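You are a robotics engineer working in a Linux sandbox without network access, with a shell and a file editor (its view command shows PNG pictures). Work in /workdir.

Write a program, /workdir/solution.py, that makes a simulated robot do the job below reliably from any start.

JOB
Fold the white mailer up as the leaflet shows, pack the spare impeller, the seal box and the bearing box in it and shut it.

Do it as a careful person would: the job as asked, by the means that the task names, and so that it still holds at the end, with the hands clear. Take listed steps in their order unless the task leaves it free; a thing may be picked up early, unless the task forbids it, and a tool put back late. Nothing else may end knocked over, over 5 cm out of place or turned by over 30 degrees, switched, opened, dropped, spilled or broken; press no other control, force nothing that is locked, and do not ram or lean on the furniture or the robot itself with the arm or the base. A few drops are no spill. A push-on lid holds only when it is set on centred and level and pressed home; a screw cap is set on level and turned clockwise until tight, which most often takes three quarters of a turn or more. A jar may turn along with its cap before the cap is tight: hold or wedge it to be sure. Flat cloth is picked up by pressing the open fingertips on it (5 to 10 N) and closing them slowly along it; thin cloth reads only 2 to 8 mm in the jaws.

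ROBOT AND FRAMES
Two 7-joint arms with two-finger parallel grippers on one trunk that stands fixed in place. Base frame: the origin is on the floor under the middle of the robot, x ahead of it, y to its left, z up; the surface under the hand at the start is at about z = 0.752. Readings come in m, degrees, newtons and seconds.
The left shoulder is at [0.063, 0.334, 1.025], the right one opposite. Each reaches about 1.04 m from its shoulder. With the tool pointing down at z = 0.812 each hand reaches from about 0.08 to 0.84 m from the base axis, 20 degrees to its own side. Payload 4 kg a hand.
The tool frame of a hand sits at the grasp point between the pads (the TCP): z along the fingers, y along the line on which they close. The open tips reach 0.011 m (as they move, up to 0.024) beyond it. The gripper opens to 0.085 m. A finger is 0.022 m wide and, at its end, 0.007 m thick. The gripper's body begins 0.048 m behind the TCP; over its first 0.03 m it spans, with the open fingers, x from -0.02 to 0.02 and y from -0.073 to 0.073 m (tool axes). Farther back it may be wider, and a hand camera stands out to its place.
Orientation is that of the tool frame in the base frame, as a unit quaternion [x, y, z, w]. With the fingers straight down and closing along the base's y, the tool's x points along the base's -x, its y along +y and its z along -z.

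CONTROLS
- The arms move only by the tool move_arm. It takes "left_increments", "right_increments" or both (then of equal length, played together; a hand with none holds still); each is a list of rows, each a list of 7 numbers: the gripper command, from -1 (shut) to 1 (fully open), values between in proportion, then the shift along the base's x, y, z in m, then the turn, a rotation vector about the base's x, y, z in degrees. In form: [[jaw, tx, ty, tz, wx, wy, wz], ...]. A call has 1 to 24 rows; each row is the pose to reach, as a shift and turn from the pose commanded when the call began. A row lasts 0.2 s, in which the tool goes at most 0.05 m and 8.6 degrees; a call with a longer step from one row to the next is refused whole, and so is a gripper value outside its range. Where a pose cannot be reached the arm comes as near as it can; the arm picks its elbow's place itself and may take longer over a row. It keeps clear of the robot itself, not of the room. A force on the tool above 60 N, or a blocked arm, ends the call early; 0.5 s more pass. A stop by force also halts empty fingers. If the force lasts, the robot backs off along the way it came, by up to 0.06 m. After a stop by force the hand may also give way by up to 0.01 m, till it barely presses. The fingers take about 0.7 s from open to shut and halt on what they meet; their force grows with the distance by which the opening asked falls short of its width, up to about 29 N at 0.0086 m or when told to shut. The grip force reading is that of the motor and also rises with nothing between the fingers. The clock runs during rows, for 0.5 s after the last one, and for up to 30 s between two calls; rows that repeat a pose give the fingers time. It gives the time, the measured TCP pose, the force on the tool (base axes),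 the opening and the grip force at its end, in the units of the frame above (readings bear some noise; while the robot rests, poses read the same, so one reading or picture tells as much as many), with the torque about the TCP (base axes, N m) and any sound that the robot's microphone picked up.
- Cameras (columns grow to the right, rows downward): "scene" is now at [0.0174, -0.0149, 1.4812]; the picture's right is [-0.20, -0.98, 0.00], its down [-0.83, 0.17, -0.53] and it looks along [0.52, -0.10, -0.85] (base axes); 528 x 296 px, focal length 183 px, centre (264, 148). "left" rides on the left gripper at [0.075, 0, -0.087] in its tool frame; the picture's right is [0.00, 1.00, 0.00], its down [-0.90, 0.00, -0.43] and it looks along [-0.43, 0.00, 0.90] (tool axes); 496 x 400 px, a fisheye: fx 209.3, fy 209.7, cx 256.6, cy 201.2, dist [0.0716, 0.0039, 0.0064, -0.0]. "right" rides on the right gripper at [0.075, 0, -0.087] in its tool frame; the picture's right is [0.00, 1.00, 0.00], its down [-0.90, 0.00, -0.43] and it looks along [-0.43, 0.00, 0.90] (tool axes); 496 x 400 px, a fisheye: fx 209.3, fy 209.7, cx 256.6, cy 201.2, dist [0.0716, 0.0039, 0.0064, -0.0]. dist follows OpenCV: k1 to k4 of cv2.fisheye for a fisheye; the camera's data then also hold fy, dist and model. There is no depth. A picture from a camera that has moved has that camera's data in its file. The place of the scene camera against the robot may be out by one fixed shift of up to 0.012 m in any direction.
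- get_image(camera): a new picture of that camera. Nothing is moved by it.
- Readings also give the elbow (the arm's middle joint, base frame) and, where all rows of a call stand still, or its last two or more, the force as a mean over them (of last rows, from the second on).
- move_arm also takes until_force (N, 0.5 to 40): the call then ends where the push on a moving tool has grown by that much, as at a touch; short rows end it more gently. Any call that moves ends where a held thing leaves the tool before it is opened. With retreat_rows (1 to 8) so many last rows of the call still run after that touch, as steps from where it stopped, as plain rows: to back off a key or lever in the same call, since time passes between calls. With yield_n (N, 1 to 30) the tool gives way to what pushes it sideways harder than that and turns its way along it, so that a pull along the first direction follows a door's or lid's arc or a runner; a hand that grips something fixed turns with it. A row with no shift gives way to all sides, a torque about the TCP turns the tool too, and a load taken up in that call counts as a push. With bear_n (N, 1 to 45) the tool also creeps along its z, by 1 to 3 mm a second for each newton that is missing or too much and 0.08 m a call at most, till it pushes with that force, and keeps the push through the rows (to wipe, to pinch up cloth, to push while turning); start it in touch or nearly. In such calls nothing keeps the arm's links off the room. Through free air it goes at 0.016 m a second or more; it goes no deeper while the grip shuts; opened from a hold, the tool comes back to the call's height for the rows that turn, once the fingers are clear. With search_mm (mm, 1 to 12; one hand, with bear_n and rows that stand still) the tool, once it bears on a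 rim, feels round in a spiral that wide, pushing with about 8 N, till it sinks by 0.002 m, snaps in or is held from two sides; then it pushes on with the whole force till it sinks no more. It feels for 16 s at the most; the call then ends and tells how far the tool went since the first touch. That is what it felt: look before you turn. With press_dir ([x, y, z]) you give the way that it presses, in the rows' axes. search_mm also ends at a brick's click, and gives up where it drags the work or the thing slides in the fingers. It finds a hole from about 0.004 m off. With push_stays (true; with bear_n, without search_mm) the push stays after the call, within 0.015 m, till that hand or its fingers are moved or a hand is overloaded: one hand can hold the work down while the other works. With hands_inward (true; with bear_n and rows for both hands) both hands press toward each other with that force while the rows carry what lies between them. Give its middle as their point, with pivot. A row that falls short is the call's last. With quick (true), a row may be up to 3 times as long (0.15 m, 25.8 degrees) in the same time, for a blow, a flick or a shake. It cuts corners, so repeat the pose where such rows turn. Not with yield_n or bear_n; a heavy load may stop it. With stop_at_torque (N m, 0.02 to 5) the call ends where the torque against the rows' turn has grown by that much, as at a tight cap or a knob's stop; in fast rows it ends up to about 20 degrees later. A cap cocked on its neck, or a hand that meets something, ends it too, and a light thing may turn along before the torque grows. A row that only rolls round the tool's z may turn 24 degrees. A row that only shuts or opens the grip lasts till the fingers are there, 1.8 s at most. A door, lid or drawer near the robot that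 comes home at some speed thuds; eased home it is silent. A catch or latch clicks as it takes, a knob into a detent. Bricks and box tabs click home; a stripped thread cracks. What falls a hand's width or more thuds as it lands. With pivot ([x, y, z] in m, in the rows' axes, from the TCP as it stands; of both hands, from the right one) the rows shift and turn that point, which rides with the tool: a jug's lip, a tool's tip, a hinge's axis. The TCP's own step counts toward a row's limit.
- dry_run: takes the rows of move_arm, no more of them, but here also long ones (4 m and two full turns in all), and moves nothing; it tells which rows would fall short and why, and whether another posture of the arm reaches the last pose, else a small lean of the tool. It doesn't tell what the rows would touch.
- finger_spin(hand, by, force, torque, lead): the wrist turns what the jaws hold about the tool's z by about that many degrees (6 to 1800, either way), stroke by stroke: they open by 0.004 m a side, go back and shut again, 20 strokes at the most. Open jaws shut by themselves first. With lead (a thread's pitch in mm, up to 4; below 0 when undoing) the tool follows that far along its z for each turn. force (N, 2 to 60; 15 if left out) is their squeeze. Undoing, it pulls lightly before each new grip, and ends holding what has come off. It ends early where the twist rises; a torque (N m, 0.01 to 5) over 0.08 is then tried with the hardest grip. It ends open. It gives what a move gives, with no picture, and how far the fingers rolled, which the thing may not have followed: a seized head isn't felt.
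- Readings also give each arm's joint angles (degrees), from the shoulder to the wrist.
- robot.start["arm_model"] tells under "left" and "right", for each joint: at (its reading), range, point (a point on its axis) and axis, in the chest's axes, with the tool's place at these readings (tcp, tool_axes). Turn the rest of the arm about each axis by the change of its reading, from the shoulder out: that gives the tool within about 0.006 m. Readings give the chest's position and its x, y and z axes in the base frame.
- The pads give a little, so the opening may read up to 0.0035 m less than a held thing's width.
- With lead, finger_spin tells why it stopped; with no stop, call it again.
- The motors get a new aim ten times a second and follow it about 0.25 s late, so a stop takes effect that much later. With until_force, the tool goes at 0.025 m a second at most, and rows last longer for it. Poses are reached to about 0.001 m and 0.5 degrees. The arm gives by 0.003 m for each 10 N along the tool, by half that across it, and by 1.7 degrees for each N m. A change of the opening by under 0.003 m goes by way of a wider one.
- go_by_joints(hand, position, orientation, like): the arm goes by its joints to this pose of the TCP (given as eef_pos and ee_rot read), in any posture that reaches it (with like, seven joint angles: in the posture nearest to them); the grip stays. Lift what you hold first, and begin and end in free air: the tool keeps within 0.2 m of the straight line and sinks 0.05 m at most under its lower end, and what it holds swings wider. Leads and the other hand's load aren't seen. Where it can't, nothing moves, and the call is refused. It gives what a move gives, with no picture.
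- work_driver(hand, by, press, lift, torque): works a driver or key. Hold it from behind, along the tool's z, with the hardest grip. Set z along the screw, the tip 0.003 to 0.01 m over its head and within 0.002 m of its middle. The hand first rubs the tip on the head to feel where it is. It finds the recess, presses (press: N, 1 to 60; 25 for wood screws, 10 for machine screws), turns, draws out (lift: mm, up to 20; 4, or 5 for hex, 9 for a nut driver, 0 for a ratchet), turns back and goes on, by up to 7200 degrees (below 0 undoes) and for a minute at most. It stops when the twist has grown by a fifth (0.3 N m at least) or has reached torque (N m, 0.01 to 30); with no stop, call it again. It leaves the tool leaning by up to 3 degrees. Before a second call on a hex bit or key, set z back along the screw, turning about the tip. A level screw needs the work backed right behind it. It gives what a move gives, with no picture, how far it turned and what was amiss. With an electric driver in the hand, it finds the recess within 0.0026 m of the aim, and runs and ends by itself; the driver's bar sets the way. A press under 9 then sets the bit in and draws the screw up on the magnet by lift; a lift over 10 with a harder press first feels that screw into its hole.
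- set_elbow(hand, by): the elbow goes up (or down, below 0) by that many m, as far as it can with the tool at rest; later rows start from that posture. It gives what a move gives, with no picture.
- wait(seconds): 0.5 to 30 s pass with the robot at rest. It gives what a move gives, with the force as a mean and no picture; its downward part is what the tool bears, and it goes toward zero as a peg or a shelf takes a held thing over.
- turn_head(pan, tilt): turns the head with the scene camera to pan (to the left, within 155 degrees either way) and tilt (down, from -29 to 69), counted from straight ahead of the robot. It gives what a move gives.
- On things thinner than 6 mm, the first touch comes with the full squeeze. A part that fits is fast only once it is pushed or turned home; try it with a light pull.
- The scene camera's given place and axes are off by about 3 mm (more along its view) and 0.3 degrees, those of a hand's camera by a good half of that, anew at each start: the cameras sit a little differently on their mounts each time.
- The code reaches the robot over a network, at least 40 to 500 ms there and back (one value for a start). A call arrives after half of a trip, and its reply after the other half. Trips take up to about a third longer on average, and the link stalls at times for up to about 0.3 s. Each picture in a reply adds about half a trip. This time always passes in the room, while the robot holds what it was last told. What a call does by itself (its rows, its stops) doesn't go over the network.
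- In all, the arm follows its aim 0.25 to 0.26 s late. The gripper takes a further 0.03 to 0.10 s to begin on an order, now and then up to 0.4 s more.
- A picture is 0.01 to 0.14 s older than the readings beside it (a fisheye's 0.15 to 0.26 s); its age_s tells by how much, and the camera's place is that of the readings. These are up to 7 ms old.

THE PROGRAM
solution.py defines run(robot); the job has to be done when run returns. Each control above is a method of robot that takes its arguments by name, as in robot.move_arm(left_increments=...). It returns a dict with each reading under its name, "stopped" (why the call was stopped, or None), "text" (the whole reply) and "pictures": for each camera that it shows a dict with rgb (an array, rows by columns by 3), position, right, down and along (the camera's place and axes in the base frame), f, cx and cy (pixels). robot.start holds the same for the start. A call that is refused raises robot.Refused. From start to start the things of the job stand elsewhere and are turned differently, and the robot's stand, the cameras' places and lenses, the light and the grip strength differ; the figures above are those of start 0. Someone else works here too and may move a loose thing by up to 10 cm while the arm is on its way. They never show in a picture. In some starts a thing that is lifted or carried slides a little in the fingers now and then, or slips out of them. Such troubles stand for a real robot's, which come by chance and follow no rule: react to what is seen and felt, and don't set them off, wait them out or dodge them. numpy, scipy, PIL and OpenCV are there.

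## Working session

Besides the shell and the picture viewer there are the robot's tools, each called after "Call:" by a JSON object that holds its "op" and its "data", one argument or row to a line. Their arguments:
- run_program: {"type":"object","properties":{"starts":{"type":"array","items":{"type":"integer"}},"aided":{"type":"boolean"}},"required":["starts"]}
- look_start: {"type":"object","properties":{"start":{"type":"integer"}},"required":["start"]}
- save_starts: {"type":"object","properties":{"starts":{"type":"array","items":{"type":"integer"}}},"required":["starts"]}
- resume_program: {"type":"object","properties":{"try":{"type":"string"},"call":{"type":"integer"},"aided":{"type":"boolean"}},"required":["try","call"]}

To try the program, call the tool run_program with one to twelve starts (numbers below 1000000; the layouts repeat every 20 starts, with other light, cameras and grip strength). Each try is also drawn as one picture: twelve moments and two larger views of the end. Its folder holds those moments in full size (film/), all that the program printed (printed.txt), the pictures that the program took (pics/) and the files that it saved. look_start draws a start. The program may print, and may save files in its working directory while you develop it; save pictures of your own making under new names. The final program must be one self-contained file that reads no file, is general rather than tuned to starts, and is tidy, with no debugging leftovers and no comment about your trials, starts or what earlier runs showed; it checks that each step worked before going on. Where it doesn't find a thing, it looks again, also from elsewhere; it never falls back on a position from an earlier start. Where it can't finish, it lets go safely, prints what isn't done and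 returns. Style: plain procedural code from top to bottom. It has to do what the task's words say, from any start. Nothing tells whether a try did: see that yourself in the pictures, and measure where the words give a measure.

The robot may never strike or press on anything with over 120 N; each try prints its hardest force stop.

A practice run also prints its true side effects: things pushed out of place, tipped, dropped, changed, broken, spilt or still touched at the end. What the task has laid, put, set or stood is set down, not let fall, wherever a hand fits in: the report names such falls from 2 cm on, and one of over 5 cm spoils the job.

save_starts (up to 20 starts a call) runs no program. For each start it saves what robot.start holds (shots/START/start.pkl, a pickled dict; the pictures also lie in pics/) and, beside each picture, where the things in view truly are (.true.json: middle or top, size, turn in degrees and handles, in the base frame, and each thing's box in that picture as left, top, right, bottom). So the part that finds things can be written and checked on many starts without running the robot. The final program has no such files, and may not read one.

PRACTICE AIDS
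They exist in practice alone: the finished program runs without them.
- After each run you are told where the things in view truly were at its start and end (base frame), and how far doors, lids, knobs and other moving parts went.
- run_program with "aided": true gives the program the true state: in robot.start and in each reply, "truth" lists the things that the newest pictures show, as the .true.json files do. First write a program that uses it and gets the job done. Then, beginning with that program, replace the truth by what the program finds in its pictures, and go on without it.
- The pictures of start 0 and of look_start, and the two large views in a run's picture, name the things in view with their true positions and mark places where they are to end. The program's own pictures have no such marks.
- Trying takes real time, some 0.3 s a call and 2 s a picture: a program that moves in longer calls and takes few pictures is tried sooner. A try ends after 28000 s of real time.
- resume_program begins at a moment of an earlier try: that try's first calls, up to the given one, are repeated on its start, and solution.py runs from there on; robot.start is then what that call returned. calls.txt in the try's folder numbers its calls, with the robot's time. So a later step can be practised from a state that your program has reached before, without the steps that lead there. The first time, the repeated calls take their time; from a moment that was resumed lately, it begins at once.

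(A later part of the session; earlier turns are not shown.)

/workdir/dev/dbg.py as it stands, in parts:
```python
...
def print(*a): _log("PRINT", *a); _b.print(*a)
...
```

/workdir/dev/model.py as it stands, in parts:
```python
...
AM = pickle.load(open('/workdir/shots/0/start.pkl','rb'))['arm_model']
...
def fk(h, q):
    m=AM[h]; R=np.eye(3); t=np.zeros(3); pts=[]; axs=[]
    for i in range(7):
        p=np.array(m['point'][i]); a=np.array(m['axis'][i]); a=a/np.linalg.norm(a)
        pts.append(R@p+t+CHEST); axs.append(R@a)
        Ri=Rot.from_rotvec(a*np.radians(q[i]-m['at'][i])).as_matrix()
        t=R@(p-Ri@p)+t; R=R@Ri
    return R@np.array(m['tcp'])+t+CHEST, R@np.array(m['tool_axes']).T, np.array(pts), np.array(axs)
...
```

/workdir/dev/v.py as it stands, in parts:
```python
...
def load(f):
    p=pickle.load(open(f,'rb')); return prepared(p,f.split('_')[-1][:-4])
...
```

```bash
cd /workdir; grep -n "==\|FIT\|STOP\|PRINT" runs/040_start17/log.txt | cut -c1-220; sed -n '/== pack/,/== fold_wing/p' runs/040_start17/log.txt | cut -c1-200
```

```text
1:== survey() @0 
9:   FIT (562.2,-35.0,-119.4) err(3.2,-3.0,0.6) 476 0.80 
16:   FIT (559.9,-32.3,-119.4) err(0.9,-0.3,0.6) 1628 0.98 
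18:== lay_out() @14 
25:== park @20 
41:== park @35 
57:== slide_blank(array([528.,   0., -90.]),) @50 
61:   FIT (560.1,-32.2,-119.5) err(1.1,-0.2,0.5) 356 0.96 
73:   FIT (535.1,-0.2,-92.0) err(1.1,-0.2,0.0) 683 0.98 
74:== fold_front() @64 
91:   FIT (538.6,1.3,-93.0) err(0.6,0.3,0.0) 720 0.91 front=88
92:== fold_back() @80 fw=88 lfe=-15 rfe=-15
124:   FIT (538.1,1.6,-93.1) err(0.1,0.6,-0.1) 398 0.79 front=79 back=88
125:== fold_ears(1,) @111 bw=87 fw=79 lfe=-15 lid=1 rbe=-11 rfe=-15 tf=1 lwt=1 lbe=-11 llw=1
137:== fold_ears(-1,) @122 bw=75 fw=81 lfe=-15 lid=1 rbe=88 rfe=89 rlw=1 tf=1 lwt=1 lbe=-11 llw=1
154:   FIT (539.5,1.5,-93.0) err(0.5,-0.5,0.0) 608 0.94 front=81 back=77 rbackear=89 rfrontear=88 lbackear=89 lfrontear=88
155:== fold_side(1,) @138 bw=76 fw=81 lfe=88 lid=1 rbe=88 rfe=89 rlw=1 tf=1 lwt=1 lbe=88 llw=1
171:#154 325s fold_side:1008  R(91,-9,32)F(-2,0,-0)g23.7 | low=1 riw=94 rwt=77 mai=(1,1,3)y-0t1 STOP stopped in row 1 (right hand): the held thing left the tool; the commanded pose is now the measured one
175:#158 330s fold_side:1009  R(90,-7,34)F(2,0,0)g9.8 | riw=103 rwt=77 STOP stopped in row 2 (right hand): the held thing left the tool; the commanded pose is now the measured one
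189:   FIT (540.3,0.2,-93.1) err(1.3,0.2,-0.1) 560 0.90 front=90 back=84 rbackear=88 rfrontear=88 lbackear=88 lfrontear=87 router=89 rtop=84 rinner=96
190:== fold_side(-1,) @171 bw=83 fw=90 lfe=88 lid=1 rbe=89 rfe=90 riw=94 rlw=1 row=90 rwt=86 tf=1 lwt=1 lbe=88 llw=1
204:#185 375s fold_side:1008  L(-92,-8,33)F(1,-0,-1)g16.8 | lfe=90 liw=106 low=90 lwt=70 mai=(-1,1,3)y0t1 STOP stopped in row 1 (left hand): the held thing left the tool; the commanded pose is now the measured one
220:   FIT (542.1,1.0,-93.0) err(1.1,-0.0,-0.0) 541 0.88 front=89 back=84 rbackear=88 rfrontear=88 lbackear=88 lfrontear=88 router=89 rtop=84 rinner=96 louter=89 ltop=84 linner=96
221:== pack('spare impeller',) @200 bw=83 fw=90 lfe=90 low=90 lid=1 rbe=89 rfe=90 riw=94 rlw=1 row=90 rwt=85 liw=97 tf=1 lwt=83 lbe=89 llw=1
242:== pack('seal box',) @220 bw=83 fw=90 lfe=90 low=90 lid=1 rbe=89 rfe=90 riw=94 rlw=1 row=90 rwt=85 liw=97 tf=1 lwt=83 lbe=89 llw=1
263:== pack('bearing box',) @240 bw=83 fw=90 lfe=90 low=90 lid=1 rbe=89 rfe=90 riw=94 rlw=1 row=90 rwt=85 liw=97 tf=1 lwt=83 lbe=89 llw=1
282:   FIT (542.1,1.0,-93.1) err(1.1,0.0,-0.1) 532 0.90 front=89 back=84 rbackear=88 rfrontear=88 lbackear=88 lfrontear=88 router=89 rtop=84 rinner=96 louter=90 ltop=84 linner=96
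283:== fold_wing(1,) @258 bw=83 fw=90 lfe=90 low=90 lid=1 rbe=89 rfe=90 riw=94 rlw=1 row=90 rwt=85 liw=97 tf=1 lwt=83 lbe=89 llw=1
291:== fold_wing(-1,) @265 bw=89 fw=90 lfe=90 low=90 lid=1 rbe=90 rfe=90 riw=94 rlw=90 row=90 rwt=85 liw=97 lwt=83 lbe=89 llw=1
304:   FIT (537.5,0.6,-92.7) err(1.5,-0.4,0.3) 493 0.89 front=89 back=88 rbackear=88 rfrontear=88 lbackear=88 lfrontear=88 router=89 rtop=84 rinner=96 louter=90 ltop=84 linner=96 rwing=87 lwing=89
305:== hold_rim() @277 bw=89 fw=90 lfe=90 low=90 lid=-1 rbe=90 rfe=90 riw=94 rlw=90 row=90 rwt=85 liw=97 tf=1 lwt=83 lbe=90 llw=92
309:== crease_tuck() @280 bw=89 fw=90 lfe=90 low=90 lid=-1 rbe=90 rfe=90 riw=94 rlw=90 row=90 rwt=85 liw=97 tf=1 lwt=83 lbe=90 llw=92
317:== shut_lid() @287 bw=83 fw=90 lfe=90 low=90 lid=-9 rbe=90 rfe=90 riw=94 rlw=90 row=90 rwt=85 liw=97 tf=62 lwt=83 lbe=90 llw=92
324:#294 602s run  L(-113,-0,90)F(-0,0,0)g60.0 | liw=96 STOP stopped in row 1 (left hand): the held thing left the tool; the commanded pose is now the measured one
332:   FIT (537.8,0.3,-92.9) err(0.8,-0.7,0.1) 850 0.94 front=90 back=91 rbackear=85 rfrontear=88 lbackear=86 lfrontear=88 router=90 rtop=84 rinner=96 louter=90 ltop=84 linner=96 rwing=89 lwing=89 lid=79 tuck=88
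333:== END bw=91 fw=90 lfe=90 low=90 lid=79 rbe=90 rfe=90 riw=94 rlw=89 row=90 rwt=85 liw=96 tf=99 lwt=83 lbe=90 llw=92
== pack('spare impeller',) @200 bw=83 fw=90 lfe=90 low=90 lid=1 rbe=89 rfe=90 riw=94 rlw=1 row=90 rwt=85 liw=97 tf=1 lwt=83 lbe=89 llw=1
#201 401s pick:696  L(-364,-57,129)F(0,0,-1)g76.8
#202 402s sight_part:680  L(-363,-59,69)F(-1,-0,-0)g76.8
#203 0s sight_part:681 get_image
#204 404s pick:700  L(-364,-57,71)F(-0,0,0)g76.8
#205 405s sight_part:680  L(-364,-57,71)F(-0,-0,0)g76.8
#206 0s sight_part:681 get_image
#207 407s pick:707  L(-365,-57,29)F(0,-0,1)g72.5
#208 409s pick:708  L(-364,-57,5)F(0,0,0)g72.5
#209 411s pick:710  L(-365,-56,4)F(0,-0,-0)g55.4
#210 412s pick:711  L(-365,-56,14)F(-0,-1,-0)g55.4 | imp=(-363,-58,19)y43
#211 413s pack:788  L(-365,-57,25)F(-0,0,-1)g55.4 | imp=(-363,-58,30)y43
#212 417s pack:789  L(-14,20,90)F(1,0,0)g55.4 | imp=(-14,17,94)y10
#213 421s set_down:724  L(-14,20,7)F(-1,0,2)g55.4 | imp=(-14,18,11)y10
#214 423s set_down:727  L(-14,19,8)F(1,-1,-1)g64.4
#215 424s pack:791  L(-15,18,33)F(-0,0,-0)g64.4
#216 426s pack:794  L(-14,19,33)F(0,0,-0)
#217 428s pack:795  L(26,19,8)F(1,1,0)
#218 430s pack:796  L(-14,20,8)F(-1,0,0) | imp=(-52,21,11)y6
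#219 431s pack:797  L(-8,19,33)F(1,-0,-0)
#220 434s pack:798  L(-242,70,180)F(-0,0,0)
== pack('seal box',) @220 bw=83 fw=90 lfe=90 low=90 lid=1 rbe=89 rfe=90 riw=94 rlw=1 row=90 rwt=85 liw=97 tf=1 lwt=83 lbe=89 llw=1
#221 436s pick:696  R(374,-31,131)F(0,0,-0)g76.4
#222 437s sight_part:680  R(375,-30,70)F(-1,0,-0)g76.4
#223 0s sight_part:681 get_image
#224 441s pick:700  R(375,-30,71)F(0,-0,-1)g76.4
#225 442s sight_part:680  R(375,-30,71)F(-0,-1,1)g76.4
#226 0s sight_part:681 get_image
#227 444s pick:707  R(375,-30,26)F(-0,-0,0)g72.4
#228 445s pick:708  R(375,-30,2)F(-0,1,0)g72.4
#229 448s pick:710  R(375,-30,2)F(-0,-0,0)g56.1 | sea=(375,-30,9)y68
#230 449s pick:711  R(375,-30,11)F(-1,0,-0)g56.1 | sea=(375,-30,18)y68
#231 450s pack:788  R(375,-29,22)F(-1,0,-0)g56.1 | sea=(375,-29,29)y68
#232 455s pack:789  R(14,-21,88)F(-0,-0,0)g56.1 | sea=(14,-21,95)y-180
#233 459s set_down:724  R(14,-20,4)F(0,0,0)g56.1 | sea=(14,-20,11)y-180
#234 461s set_down:727  R(14,-21,6)F(-0,1,-0)g64.2
#235 463s pack:791  R(14,-20,31)F(0,1,1)g64.2
#236 464s pack:794  R(14,-21,30)F(-1,0,0)
#237 466s pack:795  R(-26,-21,4)F(-0,0,-0) | sea=(15,-20,11)y-180
#238 469s pack:796  R(13,-21,5)F(0,1,-0) | sea=(53,-21,11)y179
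#239 470s pack:797  R(8,-22,31)F(-1,0,1)
#240 473s pack:798  R(240,71,179)F(0,-0,-0)
== pack('bearing box',) @240 bw=83 fw=90 lfe=90 low=90 lid=1 rbe=89 rfe=90 riw=94 rlw=1 row=90 rwt=85 liw=97 tf=1 lwt=83 lbe=89 llw=1
#241 475s pick:696  R(333,80,130)F(-0,0,-0)g76.8
#242 477s sight_part:680  R(333,79,69)F(1,-0,-0)g76.8
#243 0s sight_part:681 get_image
#244 479s pick:707  R(335,90,30)F(-0,-1,0)g60.3
#245 480s pick:708  R(335,90,5)F(-0,-1,0)g60.3
#246 483s pick:710  R(336,90,5)F(-0,-1,-1)g44.0 | bea=(336,88,8)y-179
#247 484s pick:711  R(335,90,15)F(0,0,-1)g44.0 | bea=(335,88,18)y-179
#248 485s pack:788  R(336,90,26)F(0,1,-1)g44.0 | bea=(336,88,28)y-179
#249 488s pack:789  R(17,27,91)F(-0,-0,-0)g44.0 | bea=(18,25,94)y-180
#250 493s set_down:724  R(17,26,8)F(1,-1,3)g44.0 | bea=(17,24,11)y-180
#251 494s set_down:727  R(17,27,9)F(1,0,-0)g51.9 | bea=(17,25,11)y-180
#252 496s pack:791  R(17,26,34)F(1,0,0)g51.9
#253 499s pack:798  R(240,70,181)F(0,-1,0)
#254 501s look:616  L(-241,70,180)F(0,-1,0) R(240,70,181)F(-0,0,-1)
#255 502s look:618 J L(-240,70,180)F(-1,0,-1)
#256 503s look:618 J R(240,70,180)F(-0,-0,-0)
#257 0s look:619 get_image
#258 0s look:619 get_image
   FIT (542.1,1.0,-93.1) err(1.1,0.0,-0.1) 532 0.90 front=89 back=84 rbackear=88 rfrontear=88 lbackear=88 lfrontear=88 router=89 rtop=84 rinner=96 louter=90 ltop=84 linner=96
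== fold_wing(1,) @258 bw=83 fw=90 lfe=90 low=90 lid=1 rbe=89 rfe=90 riw=94 rlw=1 row=90 rwt=85 liw=97 tf=1 lwt=83 lbe=89 llw=1
```

```bash
cd /workdir; sed -n '/== pack/,/CRASH/p' runs/040_start14/log.txt | cut -c1-200; echo; sed -n '/== hold_rim/,$p' runs/040_start17/log.txt | cut -c1-250; echo;  sed -n '/== slide_blank/,/== fold_back/p' runs/040_start10/log.txt | cut -c1-250; echo; sed -n '/== slide_blank/,/CRASH/p' runs/040_start6/log.txt | cut -c1-250
```

```text
== pack('spare impeller',) @169 lbe=89 lfe=90 liw=92 low=90 lwt=88 rbe=89 rfe=90 riw=94 rlw=1 row=90 rwt=85 llw=1 bw=84 fw=90 lid=1 tf=1
#170 340s pick:696  L(-368,-93,131)F(-0,-0,-0)g76.1
#171 341s sight_part:680  L(-367,-93,71)F(-0,-0,-1)g76.1
#172 0s sight_part:681 get_image
#173 342s pick:700  L(-367,-92,70)F(1,0,-0)g76.1
#174 344s sight_part:680  L(-367,-93,70)F(1,1,-0)g76.1
#175 0s sight_part:681 get_image
#176 347s pick:707  L(-368,-92,53)F(-0,0,0)g72.0
#177 348s pick:708  L(-368,-91,29)F(-0,0,-0)g72.5
#178 351s pick:710  L(-368,-92,26)F(-0,-0,1)g44.1
#179 352s pick:711  L(-368,-92,35)F(-0,0,-0)g44.3
CRASH Traceback (most recent call last):

== hold_rim() @277 bw=89 fw=90 lfe=90 low=90 lid=-1 rbe=90 rfe=90 riw=94 rlw=90 row=90 rwt=85 liw=97 tf=1 lwt=83 lbe=90 llw=92
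#278 556s hold_rim:1059  L(-204,-0,199)F(-0,-0,0)g60.0
#279 560s hold_rim:1059  L(-99,0,83)F(-1,0,-0)g60.0
#280 562s hold_rim:1060  L(-98,1,75)F(-1,-5,22)g62.4
== crease_tuck() @280 bw=89 fw=90 lfe=90 low=90 lid=-1 rbe=90 rfe=90 riw=94 rlw=90 row=90 rwt=85 liw=97 tf=1 lwt=83 lbe=90 llw=92
#281 566s crease_tuck:1071  L(-98,1,75)F(-1,-5,25)g62.7 R(6,50,212)F(-0,-0,1)g50.2 | imp=(-52,21,11)y6
#282 567s crease_tuck:1072  L(-98,1,75)F(-1,-4,25)g62.7 R(6,51,212)F(1,1,0)g2.8 | lid=2 tf=0 mai=(-0,-1,1)y-0
#283 573s crease_tuck:1073  L(-98,1,75)F(0,-4,24)g62.7 R(5,84,166)F(1,1,9)g2.8 | bw=82 lid=-28 tf=110
#284 574s crease_tuck:1073  L(-98,1,75)F(0,-4,24)g62.7 R(5,84,166)F(-0,1,8)g2.8
#285 576s crease_tuck:1074  L(-98,1,75)F(-0,-4,25)g62.7 R(5,49,195)F(1,1,2)g2.8 | lid=-3 tf=65
#286 578s crease_tuck:1075  L(-98,1,75)F(-0,-4,26)g62.7 R(5,49,194)F(0,0,-1)g40.1 | bw=83 lid=-9 imp=(-52,22,11)y6 tf=62
#287 581s crease_tuck:1076  L(-98,1,75)F(-2,-3,24)g62.7 R(21,0,280)F(-1,-0,-0)g70.0
== shut_lid() @287 bw=83 fw=90 lfe=90 low=90 lid=-9 rbe=90 rfe=90 riw=94 rlw=90 row=90 rwt=85 liw=97 tf=62 lwt=83 lbe=90 llw=92
#288 583s shut_lid:1098  L(-98,1,75)F(-1,-4,25)g62.7 R(11,119,245)F(0,0,0)g70.7 | bea=(16,25,11)y180
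#289 589s shut_lid:1099  L(-98,1,74)F(-0,-4,23)g62.7 R(10,6,145)F(-0,-1,3)g44.8 | bw=91 bea=(17,25,11)y180 lid=18 tf=110
#290 590s shut_lid:1099  L(-98,1,74)F(-1,-4,24)g62.7 R(10,6,145)F(0,-1,3)g44.8
#291 594s shut_lid:1102  L(-98,1,74)F(0,-4,24)g62.7 R(11,-26,92)F(-0,-1,3)g44.1 | lid=71 tf=104
#292 599s shut_lid:1105  L(-98,1,74)F(-1,-4,25)g62.7 R(10,-47,86)F(1,8,20)g69.8 | lid=80 rlw=89 sea=(54,-20,11)y179t1 tf=98
#293 601s shut_lid:1107  L(-98,1,74)F(-1,-4,25)g62.7 R(10,-57,131)F(1,-0,-0)g66.1 | lid=79 sea=(54,-21,11)y179 tf=99
#294 602s run  L(-113,-0,90)F(-0,0,0)g60.0 | liw=96 STOP stopped in row 1 (left hand): the held thing left the tool; the commanded pose is now the measured one
#295 603s run  L(-112,1,110)F(-1,1,-0)g60.0
#296 609s look:616  L(-206,52,161)F(-1,0,0)g15.9 R(177,36,166)F(-1,0,-0)g18.5
#297 612s look:616  L(-240,70,179)F(0,0,-1) R(240,70,179)F(-0,1,0)
#298 613s look:618 J L(-240,70,180)F(1,0,-1)
#299 615s look:618 J R(240,70,180)F(1,1,-0)
#300 0s look:619 get_image
#301 0s look:619 get_image
   FIT (537.8,0.3,-92.9) err(0.8,-0.7,0.1) 850 0.94 front=90 back=91 rbackear=85 rfrontear=88 lbackear=86 lfrontear=88 router=90 rtop=84 rinner=96 louter=90 ltop=84 linner=96 rwing=89 lwing=89 lid=79 tuck=88
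== END bw=91 fw=90 lfe=90 low=90 lid=79 rbe=90 rfe=90 riw=94 rlw=89 row=90 rwt=85 liw=96 tf=99 lwt=83 lbe=90 llw=92

== slide_blank(array([396.,   0., -90.]),) @35 
#36 50s slide_blank:830  L(-152,71,109)F(0,1,-0) R(152,-71,110)F(0,0,-1)
#37 0s slide_blank:831 get_image
#38 0s slide_blank:831 get_image
   FIT (379.8,56.8,-80.6) err(-0.2,-0.2,0.4) 489 0.96 
#39 52s slide_blank:836  L(-152,71,25)F(1,-0,1) R(152,-71,25)F(1,-0,0)
#40 54s slide_blank:837  L(-153,72,-0)F(0,0,3) R(152,-72,-0)F(0,-0,4)
#41 55s slide_blank:840  L(-146,65,-0)F(-1,2,3) R(145,-64,-0)F(1,-1,3)
#42 57s slide_blank:842  L(-76,95,-0)F(-3,0,5) R(191,-80,-0)F(-2,1,4) | mai=(57,2,2)y-7
#43 58s slide_blank:844  L(-150,69,3)F(1,-0,0) R(151,-69,3)F(0,0,-0) | mai=(-0,-5,2)y2
#44 59s slide_blank:845  L(-151,69,130)F(0,-0,-0) R(150,-71,131)F(-1,0,1)
#45 64s look:616  L(-240,70,180)F(0,0,1) R(240,70,180)F(1,-0,-1)
#46 65s look:618 J L(-240,70,180)F(-0,-0,0)
#47 66s look:618 J R(240,70,180)F(-0,-1,-1)
#48 0s look:619 get_image
#49 0s look:619 get_image
   FIT (391.3,0.4,-88.2) err(0.3,0.4,-0.2) 811 0.97 
== fold_front() @49 
#50 70s fold_front:858  L(-25,-142,6)F(-1,-1,0) R(15,38,12)F(0,0,-0)
#51 71s fold_front:860  R(15,38,6)F(8,-6,31) | mai=(0,-0,1)y0
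#52 72s fold_front:861  L(-25,-140,-0)F(-1,-2,5) R(15,38,6)F(7,-6,34)
#53 74s fold_front:863  L(-25,-137,-0)F(0,-13,7) R(15,38,6)F(6,-6,33)
#54 78s fold_front:864  L(-25,-104,58)F(1,-0,0) R(15,40,6)F(7,-3,33) | fw=13 low=1 row=1 mai=(-1,2,2)y-1
#55 80s fold_front:865  L(-50,-16,51)F(0,0,-1) R(15,40,6)F(7,-3,32)
#56 83s fold_front:866  L(-49,-1,36)F(-0,0,0) R(15,40,6)F(6,-2,33) | mai=(-1,2,2)y-1
#57 101s fold_front:867 wait R(14,41,6)F(5,-3,32)
#58 104s fold_front:868  L(-31,-83,54)F(-0,1,-0) R(14,41,6)F(6,-3,32)
#59 104s fold_front:869  R(15,38,26)F(-0,-0,0) | mai=(-1,2,1)y-1
#60 107s fold_front:870  L(-239,71,181)F(0,-0,-1) R(240,71,179)F(-0,1,-1)
#61 108s look:616  L(-239,71,181)F(1,0,0) R(240,71,179)F(-1,1,0)
#62 109s look:618 J L(-240,70,180)F(0,-0,0)
#63 110s look:618 J R(240,70,180)F(0,1,0)
#64 0s look:619 get_image
#65 0s look:619 get_image
   FIT (393.8,2.0,-89.2) err(0.8,-0.0,-0.2) 700 0.97 front=100
== fold_back() @65 low=1 row=1 fw=13

== slide_blank @50 
#51 81s slide_blank:830  L(154,-73,110)F(-0,-1,-1) R(-152,73,109)F(-0,0,-0)
#52 0s slide_blank:831 get_image
#53 0s slide_blank:831 get_image
   FIT (564.5,-16.7,-249.6) err(0.5,0.3,0.4) 482 0.96 
#54 83s slide_blank:836  L(155,-71,26)F(-0,1,1) R(-151,71,26)F(0,-0,-1)
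#55 84s slide_blank:837  L(154,-72,-0)F(1,1,5) R(-152,71,-0)F(0,0,1)
#56 86s slide_blank:840  L(149,-67,0)F(2,-2,4) R(-146,65,-0)F(-2,1,3)
#57 91s slide_blank:842  L(170,208,-0)F(2,-5,7) R(-63,-12,-0)F(-2,-0,2) | mai=(52,95,1)y67
#58 92s slide_blank:842  L(154,248,-0)F(1,-2,4) R(-29,-16,-0)F(-3,0,4) | mai=(62,112,1)y79
#59 93s slide_blank:844  L(151,-72,2)F(0,-2,-0) R(-151,68,3)F(0,-0,-0) | mai=(-3,-2,2)y-1
#60 95s slide_blank:845  L(149,-70,128)F(-0,0,-0) R(-151,69,131)F(-1,-0,-0)
== slide_blank(array([444.,   0., -90.]),) @60 
#61 97s slide_blank:830  L(-2,-71,116)F(0,-1,-0) R(7,77,115)F(1,-2,-1) STOP stopped in row 6 (left hand): the force on the tool passed its limit at 69 N (the readings are from after the stop) (hand on the other arm); the commanded pose is now the mea
CRASH Traceback (most recent call last):
```

View /workdir/runs/040_start17/film.png

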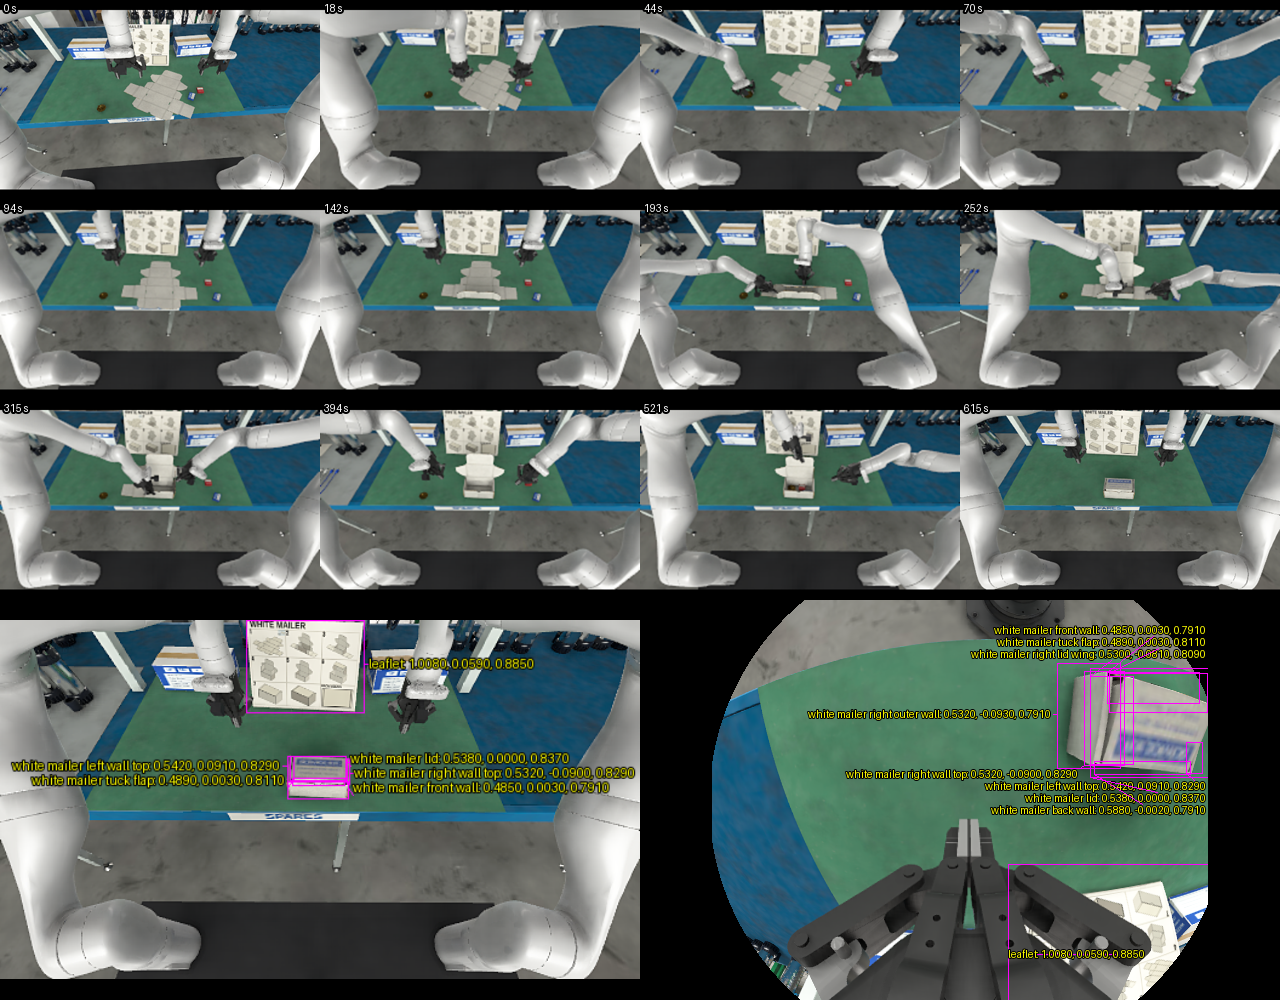

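```bash
cd /workdir; tail -12 runs/040_start14/joints.txt; tail -8 runs/040_start14/calls.txt | cut -c1-600; ls runs/040_start14 | head -50; python3 - <<'E'
import pickle
s=pickle.load(open('/workdir/runs/040_start14/state_169.pk','rb')); print(s)
E
ls shots | head -30; sed -n 1,80p dev/model.py
```

```text
164 fold_side:1016 (-49,25,-75,119,20,43,144) (-49,24,-62,118,-5,46,144)
165 look:616 (-23,37,-56,89,32,71,141) (-19,34,-49,89,26,69,146)
166 look:618 (-18,33,-46,90,25,68,147) (-19,34,-49,89,27,69,145)
167 look:618 (-18,33,-46,90,25,68,147) (-18,33,-47,89,26,68,146)
170 pick:696 (-51,19,-54,125,21,45,164) (-18,33,-47,89,26,68,146)
171 sight_part:680 (-41,26,-44,130,33,34,152) (-18,33,-47,89,26,68,146)
173 pick:700 (-35,24,-35,130,27,32,130) (-18,33,-47,89,26,68,146)
174 sight_part:680 (-35,24,-35,130,27,32,129) (-18,33,-47,89,26,68,146)
176 pick:707 (0,19,0,145,61,8,90) (-18,33,-47,89,26,68,146)
177 pick:708 (-45,47,-68,145,92,52,54) (-18,33,-47,89,26,68,146)
178 pick:710 (-46,48,-71,145,91,53,54) (-18,33,-47,89,26,68,146)
179 pick:711 (-48,46,-72,145,88,52,57) (-18,33,-47,89,26,68,146)
172 340.8 s get_image
173 342.4 s move_arm
174 344.0 s move_arm
175 344.1 s get_image
176 346.6 s move_arm
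177 348.5 s move_arm
178 350.9 s move_arm
179 351.9 s move_arm
001_lookaround_scene.pkl
002_lookaround_left.pkl
003_lookaround_right.pkl
004_survey_left.pkl
005_survey_right.pkl
006_survey_left.pkl
007_survey_right.pkl
008_lookaround_scene.pkl
009_lookaround_left.pkl
010_lookaround_right.pkl
011_slideblank_left.pkl
012_slideblank_right.pkl
013_look_left.pkl
014_look_right.pkl
015_look_left.pkl
016_look_right.pkl
017_look_left.pkl
018_look_right.pkl
019_look_left.pkl
020_look_right.pkl
021_look_left.pkl
022_look_right.pkl
023_look_left.pkl
024_look_right.pkl
025_sightpart_left.pkl
026_sightpart_left.pkl
calls.txt
film
film.png
joints.txt
log.txt
pics
printed.txt
solution.py
state_0.pk
state_108.pk
state_14.pk
state_141.pk
state_169.pk
state_20.pk
state_34.pk
state_50.pk
state_81.pk
state_92.pk
{'adrift': set(), 'clicks': 2, 'mounts': {'left': array([ 1.48133189, -0.82517179,  2.85751546,  0.07979727, -0.0778318 ,
        0.01433938]), 'right': array([ 0.13844763, -0.8102466 , -1.83057263,  0.08176113,  0.04209259,
       -0.30140494])}, 'folds': {'front': 90, 'back': 90, ('back ear', 1): 88, ('front ear', 1): 88, ('back ear', -1): 88, ('front ear', -1): 88, ('outer', 1): 90, ('top', 1): 84, ('inner', 1): 96, ('outer', -1): 90, ('top', -1): 84, ('inner', -1): 96}, 'parts': {'spare impeller': array([352., 368.,   0.]), 'seal box': array([ 600., -280.,    0.]), 'bearing box': array([ 352., -280.,    0.])}, 'box': array([446.1979363 ,   0.8790026 , -89.82455067]), 'left': array([5.14597057e+02, 2.40774248e+02, 9.32000000e+02, 0.00000000e+00,
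       0.00000000e+00, 1.48652667e-01, 0.00000000e+00]), 'right': array([ 5.15842405e+02, -2.39224136e+02,  9.32000000e+02,  0.00000000e+00,
        0.00000000e+00,  1.48652667e-01,  0.00000000e+00]), 'mat': (np.float64(288.0), np.float64(-632.0), np.float64(692.0))}
0
1
10
11
12
13
14
15
16
17
18
19
2
3
4
5
6
7
8
9
import numpy as np, pickle, cv2
from scipy.spatial.transform import Rotation as Rot
AM = pickle.load(open('/workdir/shots/0/start.pkl','rb'))['arm_model']
CHEST = np.array([0,0,1.0247])
def fk(h, q):
    m=AM[h]; R=np.eye(3); t=np.zeros(3); pts=[]; axs=[]
    for i in range(7):
        p=np.array(m['point'][i]); a=np.array(m['axis'][i]); a=a/np.linalg.norm(a)
        pts.append(R@p+t+CHEST); axs.append(R@a)
        Ri=Rot.from_rotvec(a*np.radians(q[i]-m['at'][i])).as_matrix()
        t=R@(p-Ri@p)+t; R=R@Ri
    return R@np.array(m['tcp'])+t+CHEST, R@np.array(m['tool_axes']).T, np.array(pts), np.array(axs)
def ik(h,p,R,q0,it=60):
    q=np.array(q0,float); rng=np.array(AM[h]['range'])
    for _ in range(it):
        P,M,pts,ax=fk(h,q)
        e=np.r_[p-P,0.3*Rot.from_matrix(R@M.T).as_rotvec()]
        if np.linalg.norm(e)<1e-4: break
        J=np.vstack([np.cross(ax,P-pts).T,0.3*ax.T])
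        dq=np.degrees(J.T@np.linalg.solve(J@J.T+1e-4*np.eye(6),e))
        q=np.clip(q+dq*min(1,10/np.abs(dq).max()),rng[:,0],rng[:,1])
    return q,np.linalg.norm(e),pts

# gripper as boxes (tool frame, mm): (centre, half sizes, rotation about x)
def link(a,b,hw,hx):
    a=np.array(a,float);b=np.array(b,float);d=b-a;L=np.linalg.norm(d);z=np.array([0,d[0],d[1]])/L
    x=np.array([1.,0,0]); return (np.r_[0,(a+b)/2],np.array([hx,hw,L/2+hw*0.5]),np.c_[x,np.cross(z,x),z])
def gripper(gap):
    B={}; I=np.eye(3)
    dy=gap/2-5.0; dz=np.sqrt(57.1**2-dy**2); ang=np.arctan2(37.6,43)-np.arctan2(dy,dz)
    for s,n in((1,'+'),(-1,'-')):
        k=np.array([30.6,54.9-138.6]); of=k+np.array([31.5*np.cos(ang)+4.1*np.sin(ang),31.5*np.sin(ang)-4.1*np.cos(ang)])
        inf=k+[dy,dz]; ik_=np.array([12.7,61.4-138.6]); ij=ik_+[dy,dz]; pad=inf+[-22,32.4]
        m=lambda p:(s*p[0],p[1])
        B['pad'+n]=(np.array([0,s*(gap/2+3.5),pad[1]]),np.array([11,3.5,18.75]),I)
        B['fin'+n]=link(m(inf),m(ij+[2,5]),6,13.5)
        B['out'+n]=link(m(of),m(inf),5.5,13.5)
        B['okn'+n]=link(m(k),m(of),6,11)
        B['ikn'+n]=link(m(ik_),m(ij),6,19.5)
    B['palm']=(np.array([0,0,-80.]),np.array([15,30,20.]),I)
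    B['base']=(np.array([0,0,-130.]),np.array([37.5,37.5,32.]),I)
    B['wrist']=(np.array([0,0,-230.]),np.array([40,40,70.]),I)
    B['cam']=(np.array([81,0,-100.]),np.array([13,13,11.]),Rot.from_euler('y',-25.5,degrees=True).as_matrix())
    B['box']=(np.array([-44,0,-101.]),np.array([13,18,19.]),I)
    B['vis']=(np.array([55,0,-153.]),np.array([22,45,12.]),I)
    return B
def place(B,p,R): return {n:(p+R@c,h,R@M) for n,(c,h,M) in B.items()}
def boxdist(b,P):
    c,h,M=b; q=np.abs((P-c)@M)-h
    return np.linalg.norm(np.maximum(q,0),axis=-1)+np.minimum(q.max(-1),0)
def corners(b):
    c,h,M=b; return np.array([c+M@(h*[i,j,k]) for i in(-1,1) for j in(-1,1) for k in(-1,1)])
def edgepts(b,n=9):
    C=corners(b); out=[]
    for i in range(8):
        for k in (1,2,4):
            if not i&k: out.append(np.linspace(C[i],C[i|k],n))
    return np.vstack(out)

def mir(P): return [(-u,v) for u,v in P][::-1]
EAR=[(90,55),(134,55),(138,59),(138,109),(113,122.5),(90,124)]
WING=[(81.5,127.5),(100,131),(118,141),(135,155),(148.5,170),(148.5,196),(81.5,219.5)]
PAN={'floor':(None,None,None,[(-93.3,-51.4),(93.3,-51.4),(93.3,51.4),(-93.3,51.4)]),
 'fw':('floor',(0,-51.4),(-1,0),[(-90,-126),(90,-126),(90,-51.4),(-90,-51.4)]),
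 'bw':('floor',(0,51.4),(1,0),[(-90,51.4),(90,51.4),(90,125.8),(-90,125.8)]),
 'lid':('bw',(0,125.8),(1,0),[(-82.5,125.8),(82.5,125.8),(82.5,225.5),(-82.5,225.5)]),
 'tf':('lid',(0,225.5),(1,0),[(-78,225.5),(78,225.5),(78,275),(72,289),(58,295),(-58,295),(-72,289),(-78,275)])}
for s,n in((1,'r'),(-1,'l')):
    f=(lambda P:P) if s>0 else mir
    PAN[n+'be']=('bw',(90*s,0),(0,-s),f(EAR)); PAN[n+'fe']=('fw',(90*s,0),(0,-s),f([(u,-v) for u,v in EAR]))
    PAN[n+'ow']=('floor',(93.4*s,0),(0,-s),f([(93.4,-53.5),(168,-53.5),(168,53.5),(93.4,53.5)]))
    PAN[n+'wt']=(n+'ow',(168*s,0),(0,-s),f([(168,-49),(175,-49),(175,49),(168,49)]))
    PAN[n+'iw']=(n+'wt',(175*s,0),(0,-s),f([(175,-49),(248.5,-46),(248.5,46),(175,49)]))
    PAN[n+'lw']=('lid',(81.5*s,0),(0,-s),f(WING))
def frames(A):
    F={}
    for n,(par,piv,ax,poly) in PAN.items():
        if par is None: F[n]=(np.eye(3),np.array([0,0,1.35])); continue
        R,t=F[par]; p=np.r_[piv,0.]; Ri=Rot.from_rotvec(np.r_[ax,0.]*np.radians(A.get(n,0))).as_matrix()
        F[n]=(R@Ri,R@(p-Ri@p)+t)
```

```bash
cd /workdir/dev; cat > /tmp/r.py <<'E'
import sys; sys.path.insert(0,'/workdir/dev')
from model import *
import json,glob
np.set_printoptions(precision=3,suppress=True,linewidth=170)
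print(AM['left']['range']); print(AM['right']['range'])
for e in (0,20,40,60,90,120,130,135,140,145):
    P,M,pts,ax=fk('left',[0,19,0,e,0,30,0]); print(e,np.linalg.norm(pts[5]-pts[1]),np.linalg.norm(P-pts[5]),pts[1],pts[5])
P,M,pts,ax=fk('left',[0,19,0,145,61,8,90]); print(P,M,pts,ax)
for s in range(20):
    f=glob.glob(f'/workdir/shots/{s}/pics/*scene*true.json')[0]; T=json.load(open(f)); T=T if isinstance(T,list) else T.get('things',T)
    o=''
    for t in T:
        if t['name'] in('white mailer','spare impeller','seal box','bearing box'):
            c=np.array(t['centre'][:2])*1000; o+=' %s(%d,%d,%d) d%d'%(t['name'][:4],*c,t['yaw'],np.hypot(c[0]-63,abs(c[1])-334))
    print(s,o)
E
python3 /tmp/r.py
```

```text
[[-175.0, 175.0], [-126.0, 126.0], [-175.0, 175.0], [2.0, 145.0], [-175.0, 175.0], [-117.0, 117.0], [-175.0, 175.0]]
[[-175.0, 175.0], [-126.0, 126.0], [-175.0, 175.0], [2.0, 145.0], [-175.0, 175.0], [-117.0, 117.0], [-175.0, 175.0]]
0 0.7350794486745407 0.309500095613736 [0.06  0.335 1.025] [0.299 0.329 1.72 ]
20 0.7241552101541157 0.30950009561373587 [0.06  0.335 1.025] [0.395 0.329 1.667]
40 0.6917234033058605 0.30950009561373604 [0.06  0.335 1.025] [0.466 0.329 1.584]
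60 0.6388441596609552 0.3095000956137361 [0.06  0.335 1.025] [0.505 0.329 1.483]
90 0.5252441706256374 0.309500095613736 [0.06  0.335 1.025] [0.494 0.329 1.32 ]
120 0.3789901302324343 0.30950009561373604 [0.06  0.335 1.025] [0.403 0.329 1.185]
130 0.3253691178150075 0.30950009561373587 [0.06  0.335 1.025] [0.359 0.329 1.153]
135 0.2980800940901595 0.309500095613736 [0.06  0.335 1.025] [0.335 0.329 1.14 ]
140 0.27066883474052117 0.309500095613736 [0.06  0.335 1.025] [0.31  0.329 1.129]
145 0.2433379130117236 0.3095000956137361 [0.06  0.335 1.025] [0.284 0.329 1.12 ]
[0.348 0.366 0.82 ] [[-0.841 -0.5    0.208]
 [-0.485  0.866  0.122]
 [-0.241  0.001 -0.97 ]] [[0.06  0.33  0.896]
 [0.06  0.335 1.025]
 [0.129 0.342 1.224]
 [0.197 0.335 1.423]
 [0.254 0.329 1.222]
 [0.283 0.329 1.12 ]
 [0.318 0.349 0.958]] [[ 0.     0.    -1.   ]
 [ 0.     1.     0.   ]
 [ 0.326  0.     0.946]
 [ 0.     1.    -0.   ]
 [ 0.276  0.    -0.961]
 [ 0.841  0.485  0.241]
 [ 0.208  0.122 -0.97 ]]
0  whit(416,-87,-97) d430 spar(565,207,-132) d517 seal(512,-355,89) d449 bear(373,-450,63) d330
1  whit(539,52,-72) d553 spar(495,339,151) d432 seal(755,-86,-175) d735 bear(498,-179,-31) d461
2  whit(362,-67,-66) d400 spar(325,270,41) d269 seal(332,-424,99) d283 bear(429,-382,76) d369
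3  whit(528,12,-63) d565 spar(566,364,151) d503 seal(543,-288,159) d482 bear(456,-238,144) d404
4  whit(562,160,-21) d528 spar(534,510,127) d502 seal(481,-80,17) d489 bear(470,-339,-28) d407
5  whit(420,-129,-58) d411 spar(445,202,-105) d404 seal(374,-418,137) d322 bear(517,-461,147) d471
6  whit(564,-17,110) d592 spar(407,263,-16) d351 seal(532,-240,-73) d478 bear(368,-459,-179) d329
7  whit(448,58,-119) d473 spar(394,364,-167) d332 seal(401,-405,-67) d345 bear(473,-311,95) d410
8  whit(500,117,-143) d487 spar(524,335,160) d461 seal(558,-285,-109) d497 bear(481,-222,122) d432
9  whit(511,-27,-113) d543 spar(512,314,11) d449 seal(674,-404,154) d614 bear(405,-321,145) d342
10  whit(380,57,-81) d420 spar(453,419,121) d399 seal(300,-147,-68) d301 bear(473,-325,37) d410
11  whit(480,93,-85) d481 spar(386,295,116) d325 seal(481,-277,-112) d421 bear(672,-181,63) d627
12  whit(571,-79,-115) d568 spar(501,196,-3) d459 seal(603,-322,-113) d540 bear(692,-365,-114) d629
13  whit(544,-64,-83) d551 spar(631,398,-8) d571 seal(749,-306,-163) d686 bear(477,-266,-71) d419
14  whit(436,-28,-81) d482 spar(352,368,37) d290 seal(596,-290,-121) d534 bear(350,-283,121) d291
15  whit(465,67,-59) d482 spar(418,339,-18) d355 seal(494,-325,54) d431 bear(435,-219,-146) d389
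16  whit(380,-139,-89) d372 spar(522,282,-109) d461 seal(483,-567,126) d480 bear(510,-374,4) d448
17  whit(559,-32,-120) d580 spar(512,337,-50) d449 seal(563,-266,-25) d504 bear(612,-338,88) d549
18  whit(478,-96,-60) d478 spar(404,302,168) d342 seal(456,-386,143) d396 bear(370,-273,36) d313
19  whit(544,91,-72) d538 spar(502,395,-73) d443 seal(477,-303,53) d415 bear(504,-160,-177) d474
```

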